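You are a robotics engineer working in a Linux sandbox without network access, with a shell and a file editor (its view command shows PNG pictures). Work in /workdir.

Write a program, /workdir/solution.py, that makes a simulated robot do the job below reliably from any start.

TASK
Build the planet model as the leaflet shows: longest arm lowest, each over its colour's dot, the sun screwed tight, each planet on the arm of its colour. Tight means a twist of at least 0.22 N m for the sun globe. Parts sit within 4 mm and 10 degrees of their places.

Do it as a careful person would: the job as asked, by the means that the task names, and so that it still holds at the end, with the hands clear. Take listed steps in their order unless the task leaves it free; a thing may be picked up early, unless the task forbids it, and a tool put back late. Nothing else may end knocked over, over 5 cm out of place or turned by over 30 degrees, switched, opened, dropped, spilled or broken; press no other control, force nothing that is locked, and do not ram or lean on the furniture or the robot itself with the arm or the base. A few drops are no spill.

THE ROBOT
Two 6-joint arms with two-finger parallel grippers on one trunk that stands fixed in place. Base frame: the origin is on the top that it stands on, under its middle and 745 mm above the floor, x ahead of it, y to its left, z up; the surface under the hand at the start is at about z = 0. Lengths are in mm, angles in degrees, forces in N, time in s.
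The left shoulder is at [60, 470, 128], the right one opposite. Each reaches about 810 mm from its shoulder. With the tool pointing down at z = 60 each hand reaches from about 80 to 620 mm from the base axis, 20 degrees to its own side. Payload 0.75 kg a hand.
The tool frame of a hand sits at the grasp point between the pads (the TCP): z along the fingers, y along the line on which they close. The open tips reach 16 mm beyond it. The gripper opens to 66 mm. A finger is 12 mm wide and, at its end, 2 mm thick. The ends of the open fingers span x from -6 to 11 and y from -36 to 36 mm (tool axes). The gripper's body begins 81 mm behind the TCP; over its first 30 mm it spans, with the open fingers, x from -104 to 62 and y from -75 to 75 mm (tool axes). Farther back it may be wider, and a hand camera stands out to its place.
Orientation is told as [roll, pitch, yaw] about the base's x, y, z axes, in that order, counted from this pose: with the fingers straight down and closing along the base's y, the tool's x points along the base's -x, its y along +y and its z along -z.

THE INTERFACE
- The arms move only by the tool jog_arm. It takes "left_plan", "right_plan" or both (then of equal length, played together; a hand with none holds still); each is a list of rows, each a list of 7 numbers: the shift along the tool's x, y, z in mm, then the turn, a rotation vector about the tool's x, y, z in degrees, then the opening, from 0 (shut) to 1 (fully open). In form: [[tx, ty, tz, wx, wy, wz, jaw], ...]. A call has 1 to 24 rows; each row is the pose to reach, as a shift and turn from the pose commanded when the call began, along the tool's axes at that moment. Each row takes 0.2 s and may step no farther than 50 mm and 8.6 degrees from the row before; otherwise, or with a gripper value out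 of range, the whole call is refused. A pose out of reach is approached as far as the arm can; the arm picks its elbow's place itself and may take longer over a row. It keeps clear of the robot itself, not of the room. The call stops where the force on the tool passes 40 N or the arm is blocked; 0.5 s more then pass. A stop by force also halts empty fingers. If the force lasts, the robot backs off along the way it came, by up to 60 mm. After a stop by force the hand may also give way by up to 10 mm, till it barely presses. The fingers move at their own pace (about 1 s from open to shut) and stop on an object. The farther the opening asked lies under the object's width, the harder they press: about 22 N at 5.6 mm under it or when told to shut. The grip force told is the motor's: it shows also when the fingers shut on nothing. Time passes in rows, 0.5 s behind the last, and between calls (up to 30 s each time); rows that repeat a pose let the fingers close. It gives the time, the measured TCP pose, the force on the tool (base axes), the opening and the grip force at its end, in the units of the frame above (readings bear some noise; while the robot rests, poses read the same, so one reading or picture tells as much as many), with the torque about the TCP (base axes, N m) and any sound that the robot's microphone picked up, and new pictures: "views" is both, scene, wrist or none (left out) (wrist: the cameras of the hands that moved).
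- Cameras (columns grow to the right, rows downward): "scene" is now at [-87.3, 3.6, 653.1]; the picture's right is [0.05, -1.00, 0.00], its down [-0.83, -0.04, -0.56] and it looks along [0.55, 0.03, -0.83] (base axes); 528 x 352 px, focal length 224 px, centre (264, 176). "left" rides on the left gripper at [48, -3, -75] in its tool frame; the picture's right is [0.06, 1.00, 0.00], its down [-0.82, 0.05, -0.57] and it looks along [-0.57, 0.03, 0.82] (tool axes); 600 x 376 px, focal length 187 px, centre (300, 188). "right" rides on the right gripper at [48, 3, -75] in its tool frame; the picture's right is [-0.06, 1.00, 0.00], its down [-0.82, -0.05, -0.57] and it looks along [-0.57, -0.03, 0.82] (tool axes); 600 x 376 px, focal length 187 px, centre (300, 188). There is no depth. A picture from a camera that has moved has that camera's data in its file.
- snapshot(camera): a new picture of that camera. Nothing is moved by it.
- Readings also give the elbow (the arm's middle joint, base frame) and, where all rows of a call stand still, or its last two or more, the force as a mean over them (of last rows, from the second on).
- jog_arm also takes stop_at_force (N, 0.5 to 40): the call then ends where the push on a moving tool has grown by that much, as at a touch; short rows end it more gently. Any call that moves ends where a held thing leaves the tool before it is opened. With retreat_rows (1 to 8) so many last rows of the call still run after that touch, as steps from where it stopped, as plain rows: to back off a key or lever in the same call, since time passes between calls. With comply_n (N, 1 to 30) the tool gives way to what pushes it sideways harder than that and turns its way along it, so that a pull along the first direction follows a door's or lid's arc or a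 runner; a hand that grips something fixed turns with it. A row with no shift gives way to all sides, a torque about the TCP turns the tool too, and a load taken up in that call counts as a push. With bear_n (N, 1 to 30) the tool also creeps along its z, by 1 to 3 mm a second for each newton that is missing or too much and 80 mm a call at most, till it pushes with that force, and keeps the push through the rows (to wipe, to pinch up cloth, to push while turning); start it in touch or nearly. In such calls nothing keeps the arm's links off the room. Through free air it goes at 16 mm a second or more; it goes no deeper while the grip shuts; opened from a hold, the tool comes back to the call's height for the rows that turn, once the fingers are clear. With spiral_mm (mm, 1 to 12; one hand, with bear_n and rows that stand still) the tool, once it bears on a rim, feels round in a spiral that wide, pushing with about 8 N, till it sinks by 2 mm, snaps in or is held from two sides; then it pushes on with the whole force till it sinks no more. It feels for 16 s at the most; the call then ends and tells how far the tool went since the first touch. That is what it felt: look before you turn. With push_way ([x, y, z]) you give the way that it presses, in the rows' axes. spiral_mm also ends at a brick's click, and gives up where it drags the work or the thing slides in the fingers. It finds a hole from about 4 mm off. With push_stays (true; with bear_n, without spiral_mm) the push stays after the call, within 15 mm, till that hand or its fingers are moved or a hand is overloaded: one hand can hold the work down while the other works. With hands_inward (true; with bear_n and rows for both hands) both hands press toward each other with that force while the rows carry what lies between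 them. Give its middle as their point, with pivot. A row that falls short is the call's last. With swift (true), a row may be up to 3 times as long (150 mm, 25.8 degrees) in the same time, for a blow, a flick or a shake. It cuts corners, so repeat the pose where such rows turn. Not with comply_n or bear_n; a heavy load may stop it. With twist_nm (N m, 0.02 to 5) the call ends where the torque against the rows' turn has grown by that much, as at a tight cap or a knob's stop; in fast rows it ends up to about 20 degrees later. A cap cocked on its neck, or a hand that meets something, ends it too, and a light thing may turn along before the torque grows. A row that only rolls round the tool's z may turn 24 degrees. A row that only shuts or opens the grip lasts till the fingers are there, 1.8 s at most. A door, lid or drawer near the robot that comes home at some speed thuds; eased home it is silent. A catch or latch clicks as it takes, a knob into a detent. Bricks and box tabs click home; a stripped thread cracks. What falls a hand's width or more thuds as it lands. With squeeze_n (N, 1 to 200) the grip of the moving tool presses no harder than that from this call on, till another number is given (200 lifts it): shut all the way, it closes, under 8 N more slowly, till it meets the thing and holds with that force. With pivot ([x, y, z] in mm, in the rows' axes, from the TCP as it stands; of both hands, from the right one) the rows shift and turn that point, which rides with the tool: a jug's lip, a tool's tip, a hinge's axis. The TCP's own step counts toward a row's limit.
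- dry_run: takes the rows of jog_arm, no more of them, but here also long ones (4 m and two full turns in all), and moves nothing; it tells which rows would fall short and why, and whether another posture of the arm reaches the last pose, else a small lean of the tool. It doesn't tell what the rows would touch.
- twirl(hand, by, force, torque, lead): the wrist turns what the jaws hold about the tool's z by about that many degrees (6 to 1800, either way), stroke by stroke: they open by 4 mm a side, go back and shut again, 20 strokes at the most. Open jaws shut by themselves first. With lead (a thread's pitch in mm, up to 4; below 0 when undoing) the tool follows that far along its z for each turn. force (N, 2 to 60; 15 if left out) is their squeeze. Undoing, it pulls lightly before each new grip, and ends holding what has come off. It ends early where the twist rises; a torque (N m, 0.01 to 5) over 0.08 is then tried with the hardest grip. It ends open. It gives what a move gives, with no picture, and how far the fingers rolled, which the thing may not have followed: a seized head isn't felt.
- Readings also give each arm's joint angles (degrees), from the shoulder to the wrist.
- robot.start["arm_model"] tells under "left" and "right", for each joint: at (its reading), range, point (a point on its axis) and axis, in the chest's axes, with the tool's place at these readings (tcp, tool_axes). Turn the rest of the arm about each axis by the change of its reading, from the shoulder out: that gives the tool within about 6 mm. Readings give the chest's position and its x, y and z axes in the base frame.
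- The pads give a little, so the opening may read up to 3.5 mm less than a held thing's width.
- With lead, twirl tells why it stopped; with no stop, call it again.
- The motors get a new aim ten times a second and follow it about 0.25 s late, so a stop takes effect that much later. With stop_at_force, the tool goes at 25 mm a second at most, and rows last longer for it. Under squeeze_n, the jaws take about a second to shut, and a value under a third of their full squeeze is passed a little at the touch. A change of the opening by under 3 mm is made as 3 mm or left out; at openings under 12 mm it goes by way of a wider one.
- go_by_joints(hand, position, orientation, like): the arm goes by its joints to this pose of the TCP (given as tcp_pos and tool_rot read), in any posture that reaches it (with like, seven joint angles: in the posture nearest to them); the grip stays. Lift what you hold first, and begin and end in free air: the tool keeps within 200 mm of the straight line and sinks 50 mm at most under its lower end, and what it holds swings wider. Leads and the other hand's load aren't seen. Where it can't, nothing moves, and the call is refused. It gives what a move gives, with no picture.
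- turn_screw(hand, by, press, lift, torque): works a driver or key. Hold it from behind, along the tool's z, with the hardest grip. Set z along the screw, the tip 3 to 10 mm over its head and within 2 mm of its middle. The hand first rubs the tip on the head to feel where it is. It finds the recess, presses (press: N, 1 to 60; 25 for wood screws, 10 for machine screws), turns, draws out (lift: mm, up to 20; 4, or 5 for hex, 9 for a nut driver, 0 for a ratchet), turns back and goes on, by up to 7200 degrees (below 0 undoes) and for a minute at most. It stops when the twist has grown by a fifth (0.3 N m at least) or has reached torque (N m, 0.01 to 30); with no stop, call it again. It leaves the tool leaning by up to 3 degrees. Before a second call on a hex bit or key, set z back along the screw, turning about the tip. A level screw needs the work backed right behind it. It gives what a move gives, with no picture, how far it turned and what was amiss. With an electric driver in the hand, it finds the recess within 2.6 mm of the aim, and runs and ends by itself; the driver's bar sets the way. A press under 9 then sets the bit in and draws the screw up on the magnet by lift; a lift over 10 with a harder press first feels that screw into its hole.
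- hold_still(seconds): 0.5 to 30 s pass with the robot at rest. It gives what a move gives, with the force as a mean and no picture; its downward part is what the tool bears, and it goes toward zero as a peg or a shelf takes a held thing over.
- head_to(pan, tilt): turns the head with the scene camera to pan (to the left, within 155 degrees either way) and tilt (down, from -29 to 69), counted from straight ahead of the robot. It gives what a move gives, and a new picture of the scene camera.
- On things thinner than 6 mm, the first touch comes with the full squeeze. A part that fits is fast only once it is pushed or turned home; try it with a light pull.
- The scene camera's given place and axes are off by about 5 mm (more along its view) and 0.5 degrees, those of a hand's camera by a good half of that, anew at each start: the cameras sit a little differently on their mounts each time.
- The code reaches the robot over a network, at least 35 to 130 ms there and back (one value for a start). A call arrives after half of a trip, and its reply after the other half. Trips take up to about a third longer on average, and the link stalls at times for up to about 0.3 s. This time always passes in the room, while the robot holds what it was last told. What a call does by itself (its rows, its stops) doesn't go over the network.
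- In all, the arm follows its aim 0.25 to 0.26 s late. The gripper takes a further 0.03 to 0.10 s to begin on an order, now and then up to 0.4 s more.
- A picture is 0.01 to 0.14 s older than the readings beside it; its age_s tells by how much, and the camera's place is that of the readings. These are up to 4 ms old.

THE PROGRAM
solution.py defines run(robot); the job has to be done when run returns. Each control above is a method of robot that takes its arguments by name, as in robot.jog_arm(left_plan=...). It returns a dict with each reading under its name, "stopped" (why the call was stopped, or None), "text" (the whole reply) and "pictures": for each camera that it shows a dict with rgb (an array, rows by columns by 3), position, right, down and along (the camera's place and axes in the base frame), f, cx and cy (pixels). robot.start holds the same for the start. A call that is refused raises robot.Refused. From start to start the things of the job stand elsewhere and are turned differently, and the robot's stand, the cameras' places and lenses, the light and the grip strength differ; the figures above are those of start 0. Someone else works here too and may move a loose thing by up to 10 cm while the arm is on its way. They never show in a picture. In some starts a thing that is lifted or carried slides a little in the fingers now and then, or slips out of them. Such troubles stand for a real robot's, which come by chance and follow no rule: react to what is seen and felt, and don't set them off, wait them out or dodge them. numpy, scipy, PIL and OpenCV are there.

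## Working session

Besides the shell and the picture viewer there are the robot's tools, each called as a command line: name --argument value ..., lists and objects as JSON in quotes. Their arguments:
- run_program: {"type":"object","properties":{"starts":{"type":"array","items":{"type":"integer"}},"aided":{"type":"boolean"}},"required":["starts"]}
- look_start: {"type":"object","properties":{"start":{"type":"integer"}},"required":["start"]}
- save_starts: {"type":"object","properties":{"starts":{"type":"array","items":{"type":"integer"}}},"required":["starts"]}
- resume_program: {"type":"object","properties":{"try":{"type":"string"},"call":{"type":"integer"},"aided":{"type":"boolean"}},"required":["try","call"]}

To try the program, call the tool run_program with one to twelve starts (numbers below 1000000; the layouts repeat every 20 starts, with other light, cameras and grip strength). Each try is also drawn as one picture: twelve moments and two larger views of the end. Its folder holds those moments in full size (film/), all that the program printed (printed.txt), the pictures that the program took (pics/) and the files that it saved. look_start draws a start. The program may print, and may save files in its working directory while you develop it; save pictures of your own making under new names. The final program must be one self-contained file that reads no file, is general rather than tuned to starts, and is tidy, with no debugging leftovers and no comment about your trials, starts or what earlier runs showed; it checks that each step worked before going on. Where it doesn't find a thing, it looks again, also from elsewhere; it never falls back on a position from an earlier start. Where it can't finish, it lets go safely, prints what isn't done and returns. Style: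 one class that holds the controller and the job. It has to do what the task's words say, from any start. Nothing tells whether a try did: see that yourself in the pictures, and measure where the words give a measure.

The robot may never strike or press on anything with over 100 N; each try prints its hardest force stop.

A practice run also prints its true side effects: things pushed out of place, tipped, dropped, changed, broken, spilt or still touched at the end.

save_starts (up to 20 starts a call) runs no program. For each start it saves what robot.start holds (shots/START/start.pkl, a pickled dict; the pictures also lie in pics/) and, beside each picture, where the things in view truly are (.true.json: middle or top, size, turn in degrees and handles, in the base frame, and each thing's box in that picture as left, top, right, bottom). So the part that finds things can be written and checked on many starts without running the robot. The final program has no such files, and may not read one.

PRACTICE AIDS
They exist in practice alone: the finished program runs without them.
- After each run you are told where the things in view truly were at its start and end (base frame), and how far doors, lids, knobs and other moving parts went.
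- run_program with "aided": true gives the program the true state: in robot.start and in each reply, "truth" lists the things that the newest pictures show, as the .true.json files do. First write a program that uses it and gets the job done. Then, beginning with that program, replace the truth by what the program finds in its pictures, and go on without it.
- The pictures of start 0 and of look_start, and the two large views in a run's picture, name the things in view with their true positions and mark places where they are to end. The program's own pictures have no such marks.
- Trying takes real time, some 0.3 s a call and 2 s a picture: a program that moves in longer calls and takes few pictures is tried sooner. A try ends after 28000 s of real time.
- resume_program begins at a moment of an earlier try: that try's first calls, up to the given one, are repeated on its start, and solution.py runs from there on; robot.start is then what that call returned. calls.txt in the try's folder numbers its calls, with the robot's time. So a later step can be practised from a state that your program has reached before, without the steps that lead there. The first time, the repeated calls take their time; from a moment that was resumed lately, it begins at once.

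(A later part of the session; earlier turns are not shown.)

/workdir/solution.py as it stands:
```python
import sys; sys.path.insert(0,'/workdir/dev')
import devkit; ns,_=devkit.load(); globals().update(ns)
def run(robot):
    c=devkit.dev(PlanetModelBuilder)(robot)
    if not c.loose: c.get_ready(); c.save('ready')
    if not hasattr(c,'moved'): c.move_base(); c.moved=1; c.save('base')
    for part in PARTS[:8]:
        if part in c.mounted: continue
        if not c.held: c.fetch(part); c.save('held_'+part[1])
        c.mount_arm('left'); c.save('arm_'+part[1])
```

View /workdir/tmp/m1.png

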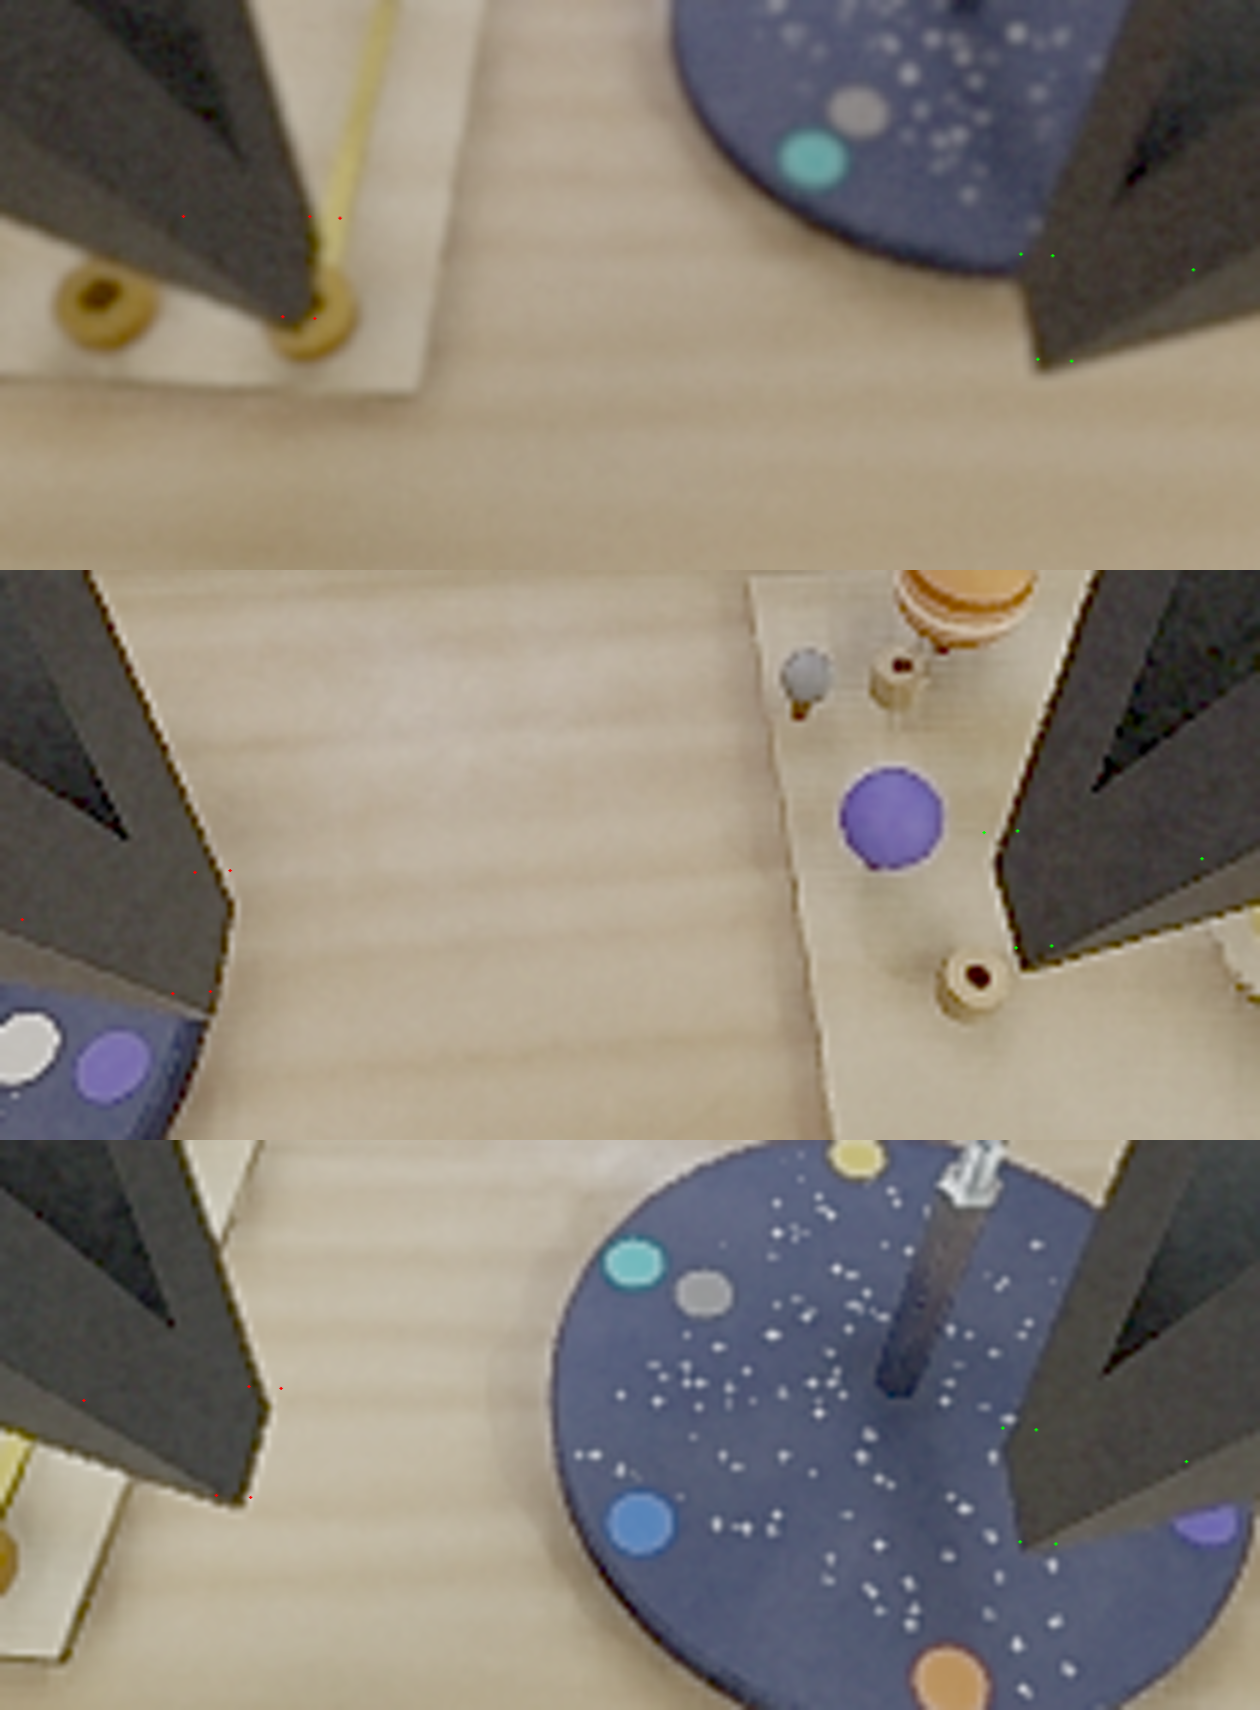

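```bash
cd /workdir && wc -l src/*.py dev/*.py solution.py && cat src/00_head.py src/10_motion.py
```

```text
   210 src/00_head.py
   256 src/10_motion.py
   212 src/20_camera.py
   262 src/30_parts.py
   205 src/40_plan.py
   249 src/50_job.py
    83 src/60_mount.py
    50 dev/devkit.py
    34 dev/ex.py
    31 dev/kin.py
    29 dev/lib.py
    38 dev/mkdata.py
    19 dev/pin.py
    95 dev/vis0.py
    10 solution.py
  1783 total
"""Builds the planet model: eight arms on the post, the sun on top, a planet on each arm.

Lengths are in mm and angles in degrees. Poses are 4 x 4 matrices.
"""
import cv2
import numpy as np
from numpy.linalg import inv, norm
from scipy import ndimage
from scipy.optimize import least_squares
from scipy.spatial.transform import Rotation

UP = np.array([0.0, 0.0, 1.0])
JOINTS = [0, 1, 3, 4, 5, 6]
# how far each joint misses its aim when it is nudged
JOINT_SCATTER = np.array([0.06, 0.12, 0.15, 0.1, 0.12, 0.12])
SHOULDER = {"left": np.array([60.0, 470.0, 128.0]), "right": np.array([60.0, -470.0, 128.0])}
# sections of a finger in the tool's axes: z, from x, to x, from y, to y (y from the pad outward)
FINGER = [(16, -4, 7, 0, 3), (-48, -26, 28, 2, 26), (-81, -21, 21, 2, 27)]
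# the gripper as boxes (from, to) in the tool's axes, mirrored in y; the first four ride with the fingers
GRIPPER = np.array([
    [[-6, 0, 0], [8, 6, 16]], [[-12, 0, -16], [12, 12, 0]], [[-19, 0, -32], [20, 19, -16]], [[-26, 0, -81], [28, 27, -32]],
    [[-22, 0, -105], [22, 75, -81]], [[20, 0, -95], [62, 14, -72]], [[-110, 0, -135], [-20, 28, -90]],
    [[-42, 0, -240], [42, 42, -100]]], float)

DISC_RADIUS, DISC_TOP = 100.0, 18.0
HEX_TOP, POST_TOP = 102.0, 119.0
BOARD_TOP, HOLDER_TOP = 8.0, 22.0
DOT_RADIUS = 8.8
# colour: (direction on the disc, distance of the dot from the post, colour of the dot)
DOTS = {
    "purple": (0, 86, (60, 45, 120)), "teal": (180, 86, (55, 140, 135)),
    "yellow": (120, 86, (160, 140, 50)), "orange": (300, 86, (165, 95, 45)),
    "red": (60, 86, (150, 45, 35)), "blue": (240, 86, (35, 80, 150)),
    "white": (0, 62, (170, 165, 150)), "grey": (180, 62, (100, 95, 90)),
}

# colour: (distance from the hub to the cup, height of the cup's rim), lowest arm first
ARMS = {"purple": (156, 94.8), "teal": (140, 83.6), "yellow": (124, 72.5), "orange": (108, 61.3),
        "red": (92, 50.2), "blue": (79, 39.0), "white": (66, 27.9), "grey": (53, 16.7)}
HUB_RADIUS, HUB_HEIGHT, HUB_FLATS, BORE_RADIUS, STACK_PITCH = 13.9, 11.0, 24.2, 7.08, 11.1
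CUP_RADIUS, CUP_HEIGHT = 5.75, 14.0
# colour: radius
GLOBES = {"purple": 13.5, "teal": 14.0, "yellow": 16.4, "orange": 19.5, "red": 8.9, "blue": 11.45, "white": 10.9,
          "grey": 7.95, "sun": 23.8}
PEG_LENGTH, NECK_LENGTH, RING_RADIUS = 12.0, 14.0, 27.0
BASE, SUN = ("base", "dark"), ("globe", "sun")
PLANETS = [("globe", colour) for colour in reversed(ARMS)]
PARTS = [("arm", colour) for colour in ARMS] + [SUN] + PLANETS
# material: (hue, its spread, least saturation), with the disc's white dot as neutral
HUES = {"purple": (82, 11, 0.55), "teal": (178, 16, 0.35), "yellow": (-83.5, 5, 0.55), "orange": (-56, 8, 0.55),
        "red": (-11, 15, 0.5), "blue": (130, 16, 0.5), "brass": (-72, 17, 0.65), "sun": (-76, 7, 1.45),
        "green": (180, 40, 0.4)}
MARKINGS = {"red": ["white"], "blue": ["white", "green"]}


def rot(vector):
    """Rotation matrix of a rotation vector."""
    return cv2.Rodrigues(np.radians(np.asarray(vector, float)))[0]


def rotvec(matrix):
    """Rotation vector of a rotation matrix."""
    m = matrix[:3, :3]
    v = np.array([m[2, 1] - m[1, 2], m[0, 2] - m[2, 0], m[1, 0] - m[0, 1]]) / 2
    if np.trace(m) < -0.9:
        return np.degrees(cv2.Rodrigues(np.ascontiguousarray(m))[0].ravel())
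    return np.degrees(v * np.arctan2(norm(v), (np.trace(m) - 1) / 2) / max(norm(v), 1e-12))


def frame(place=(0, 0, 0), turn=(0, 0, 0)):
    """Pose from a place and a rotation vector or matrix."""
    pose = np.eye(4)
    pose[:3, :3] = rot(turn) if np.ndim(turn) == 1 else turn
    pose[:3, 3] = place
    return pose


def nudge(six):
    return frame(six[:3], six[3:6])


def apply(pose, points):
    return np.asarray(points, float) @ pose[:3, :3].T + pose[:3, 3]


def unit(vectors):
    vectors = np.asarray(vectors, float)
    return vectors / np.maximum(norm(vectors, axis=-1, keepdims=True), 1e-9)


def heading(angle):
    angle = np.radians(angle)
    return np.stack([np.cos(angle), np.sin(angle), 0 * angle], -1)


def azimuth(vector):
    return np.degrees(np.arctan2(vector[1], vector[0]))


def wrap(angle):
    return (angle + 180) % 360 - 180


def tool_turn(direction, lean):
    """Fingers down, then tipped toward `direction` by `lean`; the hand's camera trails behind."""
    return rot([0, 0, direction]) @ rot([0, -lean, 0]) @ np.diag([-1.0, 1.0, -1.0])


def soft(value, width):
    """A smooth step from 0 to 1 at value 0."""
    return 0.5 + 0.5 * np.tanh(value / width)


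def across(direction):
    """Two unit vectors at right angles to a direction, or to each of many."""
    first = unit(np.cross(direction, [0.36, 0.48, -0.8]) + 1e-7)
    return np.stack([first, unit(np.cross(direction, first))], -2)


def upright(axis):
    """The smallest turn that takes the vertical to this axis."""
    pivot = np.cross(UP, axis) + [1e-9, 0, 0]
    return rot(unit(pivot) * np.degrees(np.arctan2(norm(pivot), axis[2])))


def tilt(pose):
    return np.degrees(np.arccos(np.clip(pose[2, 2], -1, 1)))


def circle(radius, height=0.0, count=24):
    return heading(np.arange(count) * 360 / count) * radius + UP * height


def solids_of(part):
    """A part as convex solids (material, corners, radius of a ball); an earlier one hides a later one.

    A rim is a sharp edge on a hub's top, a far rim the one that shows through its bore.
    An arm's origin is under its hub, with x toward its cup. A globe's is its centre, with its peg down.
    """
    kind, colour = part

    def rod(material, radius, low, high, x=0.0, count=24):
        return material, np.vstack([circle(radius, low, count), circle(radius, high, count)]) + [x, 0, 0], 0

    if kind == "arm":
        reach, height = ARMS[colour]
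        bar = np.array([[x, y, z] for x in (10, reach + 3.7) for y in (-3.6, 3.6) for z in (0, 3)])
        bore = heading(np.arange(30, 360, 60.0)) * BORE_RADIUS
        return [rod(colour, CUP_RADIUS, height - CUP_HEIGHT, height, reach), rod("brass", 2, 3, height - 13, reach, 12),
                ("rim", bore + UP * HUB_HEIGHT, 0), ("far rim", bore, 0), ("rim", circle(HUB_RADIUS, HUB_HEIGHT, 36), 0),
                rod("brass", HUB_RADIUS, 0, HUB_HEIGHT, count=36), (colour, bar, 0)]
    radius = GLOBES[colour]
    ball = (colour, np.zeros((1, 3)), radius)
    if colour == "sun":
        return [ball, rod("sun", 10, -radius - NECK_LENGTH, 0)]
    tip = -radius - PEG_LENGTH
    peg = ("brass", np.vstack([circle(3, -radius), circle(3, tip + 1), circle(2.2, tip)]), 0)
    if colour != "yellow":
        return [ball, peg]
    dome = [circle(radius * np.cos(angle), radius * np.sin(angle), 36) for angle in np.radians(np.arange(3, 90, 8))]
    return [(colour, np.vstack(dome), 0), rod(None, RING_RADIUS, -0.8, 0.8, count=36), ball, peg]


def spheres_of(part):
    """A part as rows of spheres (x, y, z, radius), in the same frame as its solids."""
    kind, colour = part
    if kind == "base":
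        groups = [(np.linspace([0, 0, 25], [0, 0, 98], 10), 7), ([[0, 0, 108], [0, 0, POST_TOP - 4.5]], 4.5)]
    elif kind == "arm":
        reach, height = ARMS[colour]
        groups = [(circle(8.5, 5.5, 6), 5.5), (np.linspace([17, 0, 0.5], [reach, 0, 0.5], reach // 7), 3.5),
                  (np.linspace([reach, 0, 3], [reach, 0, height - 13], int(height // 7)), 3),
                  ([[reach, 0, height - 9], [reach, 0, height - 5]], 6.5)]
    else:
        radius = GLOBES[colour]
        groups = [([[0, 0, 0]], radius), (-UP * np.array([[radius + 3], [radius + 9]]), 3)]
        groups += {"yellow": [(circle(RING_RADIUS - 2.5, 0, 24), 2.5)],
                   "sun": [(circle(6, 4 - radius - NECK_LENGTH, 8), 4)]}.get(colour, [])
    return np.vstack([np.c_[points, np.full(len(points), radius)] for points, radius in groups])


def placed(part, pose):
    spheres = spheres_of(part)
    return np.c_[apply(pose, spheres[:, :3]), spheres[:, 3]]


def lowest(part, pose):
    """Height of a part's lowest point."""
    return min(apply(pose, corners)[:, 2].min() - radius for _, corners, radius in solids_of(part))


def backed(tool, distance):
    return tool @ frame([0, 0, -distance])


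def raised(pose, height):
    return frame(UP * height) @ pose


def name_of(part):
    return "the sun" if part == SUN else f"the {part[1]} {part[0]}"


class Trouble(Exception):
    """A step could not be done."""


class PlanetModelBuilder:
    """The controller of both arms and the job that it does."""

    def __init__(self, robot):
        self.robot = robot
        self.reading = robot.start
        self.chain, self.mount, self.first_angles, self.errors, self.white = {}, {}, {}, {}, {}
        self.command, self.jaw, self.drag = {}, {}, {}
        self.base = None
        # loose parts in the room's frame, mounted parts in the base's frame, each hand's part in its tool's frame
        self.loose, self.mounted, self.held = {}, {}, {}
        self.holders, self.failed_grips = [], []
        for hand in SHOULDER:
            model = robot.start["arm_model"][hand]
            chest = np.array([0.0, 0.0, SHOULDER[hand][2]])
            axes = unit(np.array(model["axis"])[JOINTS])
            left, _, right = np.linalg.svd(np.array(model["tool_axes"]).T)
            tool = frame(model["tcp"] + chest, left @ right)
            self.chain[hand] = (np.array(model["at"])[JOINTS], np.array(model["point"])[JOINTS] + chest,
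                                axes, tool, np.array(model["range"])[JOINTS])
            self.mount[hand] = inv(tool) @ self.stated_camera(robot.start["pictures"][hand])
            # the joints' offsets (6), the arm's shift (3) and the camera's offset on its mount (6)
            self.errors[hand] = np.zeros(15)
            self.first_angles[hand] = self.command[hand] = self.joints(hand)
            self.jaw[hand] = 1.0
            self.drag[hand] = np.zeros((2, 6))

    # ------------------------------------------------------------------ kinematics

    def forward(self, hand, angles, jacobian=False):
        """Tool pose as the robot reckons it and, if asked, its change per degree of each joint."""
        rest, points, axes, tool, _ = self.chain[hand]
        pose, lines = np.eye(4), []
        for point, axis, angle in zip(points, axes, angles - rest):
            lines.append((pose[:3, :3] @ point + pose[:3, 3], pose[:3, :3] @ axis))
            turn = rot(axis * angle)
            pose = pose @ frame(point - turn @ point, turn)
        pose = pose @ tool
        if not jacobian:
            return pose
        points, axes = np.array(lines).transpose(1, 0, 2)
        return pose, np.vstack([np.radians(np.cross(axes, pose[:3, 3] - points)).T, axes.T])

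    def inverse(self, hand, pose, seed):
        """Joint angles near `seed` for which the robot reckons this pose; None if there are none."""
        angles = np.array(seed, float)
        for _ in range(25):
            now, jacobian = self.forward(hand, angles, True)
            error = np.r_[pose[:3, 3] - now[:3, 3], rotvec(pose[:3, :3] @ now[:3, :3].T)]
            if abs(error).max() < 1e-3:
                return angles
            step = np.linalg.lstsq(jacobian, error, rcond=1e-6)[0]
            angles += step * min(1.0, 30 / abs(step).max())
        return None

    def true_pose(self, hand, angles, errors=None):
        """Where the tool truly is at these joint readings."""
        errors = self.errors[hand] if errors is None else errors
        return frame(errors[6:9]) @ self.forward(hand, angles + errors[:6])

    def true_angles(self, hand, pose, seed):
        """Joint readings near `seed` at which the tool truly has this pose, or None."""
        errors = self.errors[hand]
        angles = self.inverse(hand, frame(-errors[6:9]) @ pose, seed + errors[:6])
        return None if angles is None else angles - errors[:6]

    def posture(self, hand, pose, margin=6.0):
        """Joint readings for a true pose, elbow up and clear of the limits; None if it is out of reach."""
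        wrist = pose[:3, 3] - 200 * pose[:3, 2] - SHOULDER[hand]
        if not (100 < norm(wrist[:2]) and norm(wrist) < 601 - 2 * margin):
            return None
        axes, limits = self.chain[hand][2], self.chain[hand][4]
        seed = np.array([azimuth(wrist) * axes[0, 2], 0, 90, 0, 80, 0])
        straight, jacobian = self.forward(hand, seed, True)
        left = straight[:3, :3].T @ pose[:3, :3]
        seed[5] = np.degrees(np.arctan2(left[1, 0] - left[0, 1], left[0, 0] + left[1, 1])) * (jacobian[3:, 5] @ straight[:3, 2])
        angles = self.true_angles(hand, pose, seed)
        if angles is None:
            return None
        angles = wrap(angles)
        inside = (angles > limits[:, 0] + margin) & (angles < limits[:, 1] - margin)
        return angles if inside.all() and angles[4] > 12 and abs(angles[3]) < 75 else None

    def joints(self, hand):
        """Joint readings, refined by the finer reading of the tool's pose."""
        roll, pitch, yaw = self.reading[hand + "_tool_rot"]
        turn = rot([0, 0, yaw]) @ rot([0, pitch, 0]) @ rot([roll, 0, 0]) @ tool_turn(0, 0)
        coarse = np.array(self.reading[hand + "_joint angles"])[JOINTS]
        fine = self.inverse(hand, frame(self.reading[hand + "_tcp_pos"], turn), coarse)
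        return coarse if fine is None else fine

    def tool(self, hand):
        return self.true_pose(hand, self.joints(hand))

    # ------------------------------------------------------------------ motion

    def dead_band(self, hand, angles):
        """How far a joint's command must lead it to move it down (first row) or up (second row)."""
        pose, jacobian = self.forward(hand, angles, True)
        weight = -np.degrees(jacobian[2] + np.cross(jacobian[3:].T, np.radians(-120 * pose[:3, 2]))[:, 2]) / 1000
        low = [-0.19, min(-5.1 * weight[1], -0.5), -0.9, -0.17 - 5 * weight[3], -0.3, -0.25]
        high = [0.16, -0.15, 0.05, 0.17 - 5 * weight[3], 0.28, 0.25]
        return np.array([low, high]) + self.drag[hand]

    def send(self, hand, commands, look=False, **options):
        """Plays a list of joint commands as rows of jog_arm."""
        rows, last = [], self.command[hand]
        for angles in commands:
            step = inv(self.forward(hand, last)) @ self.forward(hand, angles)
            count = int(max(norm(step[:3, 3]) / 44, norm(rotvec(step)) / 7.8)) + 1
            rows += [last + (angles - last) * (i + 1) / count for i in range(count)]
            last = angles
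        while rows:
            size = -(-len(rows) // -(-len(rows) // 22))
            batch, rows = rows[:size], rows[size:]
            origin = inv(self.forward(hand, self.command[hand]))
            steps = [origin @ self.forward(hand, angles) for angles in batch]
            plan = [[*map(float, step[:3, 3]), *map(float, rotvec(step)), float(self.jaw[hand])] for step in steps]
            views = "wrist" if look and not rows else "none"
            self.reading = self.robot.jog_arm(**{hand + "_plan": plan}, views=views, **options)
            self.command[hand] = batch[-1]
            if self.reading["stopped"]:
                reason = self.reading["stopped"]
                self.take_command(hand)
                raise Trouble(f"the {hand} hand was stopped: {reason}")
        return self.view(hand) if look else None

    def take_command(self, hand):
        """Gives a hand an absolute order to stay where it is, so that its command is known exactly."""
        angles = self.joints(hand)
        angles = angles + self.dead_band(hand, angles).mean(0)
        pose = self.forward(hand, angles)
        turn = Rotation.from_matrix(pose[:3, :3] @ tool_turn(0, 0)).as_euler("xyz", degrees=True)
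        try:
            self.reading = self.robot.go_by_joints(hand=hand, position=pose[:3, 3].tolist(), orientation=turn.tolist(),
                                                   like=np.insert(angles, 2, 0).tolist())
        except self.robot.Refused as refusal:
            self.note("refused", refusal)
        self.command[hand] = angles

    def follow(self, hand, path, look=False, rest=0, **options):
        """Takes the joints along a path, leading each one by its friction in the way that it goes."""
        now = self.joints(hand)
        lead, commands = self.command[hand] - now, []
        for index, angles in enumerate(path):
            low, high = self.dead_band(hand, angles)
            change = angles - now
            moving = abs(change) > 0.015
            before, lead = lead, np.where(moving, np.where(change > 0, high, low), np.clip(lead, low + 0.05, high - 0.05))
            if index == 0 and abs(lead - before).max() > 0.7:
                commands += [now + before + (lead - before) * share for share in (0.45, 0.8)]
            now = np.where(moving, angles, now)
            commands.append(now + lead)
        return self.send(hand, commands + commands[-1:] * rest, look, **options)

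    def swing(self, hand, start, goal):
        """A path of small steps that is straight in the joints' angles."""
        way = np.array([self.forward(hand, angles)[:3, 3] for angles in np.linspace(start, goal, 6)])
        turn = norm(rotvec(inv(self.forward(hand, start)) @ self.forward(hand, goal)))
        count = int(max(norm(np.diff(way, axis=0), axis=1).sum() / 30, abs(goal - start).max() / 7, turn / 6.5)) + 1
        return list(np.linspace(start, goal, count + 1)[1:])

    def above(self, hand, angles, height):
        """Joint readings with the tool that much higher, drawn in or out as far as its reach demands."""
        pose = raised(self.true_pose(hand, angles), height)
        inward = unit((SHOULDER[hand] - pose[:3, 3]) * [1, 1, 0])
        for shift in (0, 15, -15, 30, -30, 50, -50, 75, 100, 130):
            found = self.posture(hand, frame(inward * shift) @ pose, 2.0)
            if found is not None and abs(found - angles).max() < 90:
                return found
        return angles

    def travel(self, hand, pose, look=False):
        """Goes to a pose through free air, rising on the way as far as the things in the room demand."""
        goal, now = self.posture(hand, pose, 2.0), self.joints(hand)
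        if goal is None:
            raise Trouble(f"the {hand} hand can't reach {np.round(pose[:3, 3])}")
        obstacles, best = self.obstacles(), (-np.inf, None)
        ends = [(angles, self.true_pose(hand, angles)[2, 3]) for angles in (now, goal)]
        for level in (0, 130, 160, 190, 220, 250, 290):
            first, last = (self.above(hand, angles, level - height) if level > height + 5 else angles for angles, height in ends)
            middle = self.swing(hand, first, last)
            room = min(self.room(hand, self.true_pose(hand, angles), obstacles) for angles in [first] + middle)
            if room > best[0] + 2:
                best = (room, self.swing(hand, now, first) + middle + self.swing(hand, last, goal))
            if room > 18:
                break
        path = [now]
        for angles in best[1]:
            path += [angles] if abs(angles - path[-1]).max() > 1e-6 else []
        ending = [goal + (path[max(len(path) - 2, 0)] - goal) * share for share in (0.4, 0.1, 0)]
        return self.follow(hand, path[1:-1] + ending, look, rest=1)

    def glide(self, hand, pose, step=10.0, look=False, **options):
        """Goes to a pose in a straight line, `step` mm a row."""
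        start, angles = self.tool(hand), self.joints(hand)
        shift, turn = pose[:3, 3] - start[:3, 3], rotvec(pose[:3, :3] @ start[:3, :3].T)
        count = int(max(norm(shift) / step, norm(turn) / min(6, step))) + 1
        shares = np.linspace(0, 1, count + 1)[1:]
        if norm(shift) / count > 3:
            shares = np.r_[shares[:-1], 1 - 0.4 / count, 1 - 0.12 / count, 1]
        path = []
        for share in shares:
            angles = self.true_angles(hand, frame(start[:3, 3] + shift * share, rot(turn * share) @ start[:3, :3]), angles)
            if angles is None:
                raise Trouble(f"the {hand} hand can't reach {np.round(pose[:3, 3])}")
            path.append(angles)
        return self.follow(hand, path, look, **options)

    def point_jacobian(self, hand, point):
        """Change of a point of the tool, and of the tool's turn, per degree of each joint."""
        tool, jacobian = self.forward(hand, self.joints(hand) + self.errors[hand][:6], True)
        jacobian[:3] += np.radians(np.cross(jacobian[3:].T, tool[:3, :3] @ np.asarray(point, float))).T
        return jacobian

    def settle(self, hand, pose, point=(0, 0, 0), within=0.35, height=1.5, turn=1.0, tries=6):
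        """Creeps until a point of the tool lies where `pose` puts it; returns what is left, level."""
        scale = np.array([1 / within, 1 / within, 1 / height, 1 / turn, 1 / turn, 1 / turn])
        for attempt in range(tries + 1):
            now, tool = self.joints(hand), self.tool(hand)
            error = np.r_[apply(pose, point) - apply(tool, point), rotvec(pose[:3, :3] @ tool[:3, :3].T)]
            if attempt == tries or max(norm((error * scale)[:2]), abs(error * scale)[2:].max()) < 1:
                break
            jacobian = self.point_jacobian(hand, point) * scale[:, None]
            best = (np.inf, None)
            for free in np.array(np.meshgrid(*[[False, True]] * 6)).reshape(6, -1).T[1:]:
                change = np.zeros(6)
                change[free] = np.linalg.lstsq(jacobian[:, free], error * scale, rcond=None)[0]
                scatter = (norm(jacobian, axis=0) * JOINT_SCATTER)[free]
                cost = norm(jacobian @ change - error * scale) ** 2 + 0.4 * norm(scatter) ** 2
                best = min(best, (cost, change), key=lambda pair: pair[0])
            self.follow(hand, [now + best[1]])
            self.learn_drag(hand, now, best[1])
        return norm(error[:2])

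    def learn_drag(self, hand, before, wanted):
        """Corrects the dead band by what a small free move of the joints fell short or overshot."""
        missed = wanted - (self.joints(hand) - before)
        for joint in np.nonzero(abs(wanted) > 0.015)[0]:
            side = int(wanted[joint] > 0)
            self.drag[hand][side, joint] += np.clip(0.5 * missed[joint], -0.1, 0.1)
        self.drag[hand] = np.clip(self.drag[hand], -0.4, 0.4)

    def sink(self, hand, depth, point=(0, 0, 0), step=1.0, **options):
        """Lowers a point of the tool by the shoulder alone, which leaves it in line; returns its height."""
        now, slope = self.joints(hand), self.point_jacobian(hand, point)[2, 1]
        count = int(abs(depth) / step) + 1
        self.follow(hand, [now - np.eye(6)[1] * depth / slope * share for share in np.linspace(0, 1, count + 1)[1:]], **options)
        return apply(self.tool(hand), point)[2]

    def grip(self, hand, opening, look=False, **options):
        """Sets the fingers' opening in mm and returns what they reached."""
        self.jaw[hand] = float(np.clip(opening / 66, 0, 1))
        self.send(hand, [self.command[hand]] * 2, look, **options)
        return self.reading[hand + "_gripper_width"]

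    def note(self, *words):
        pass
```

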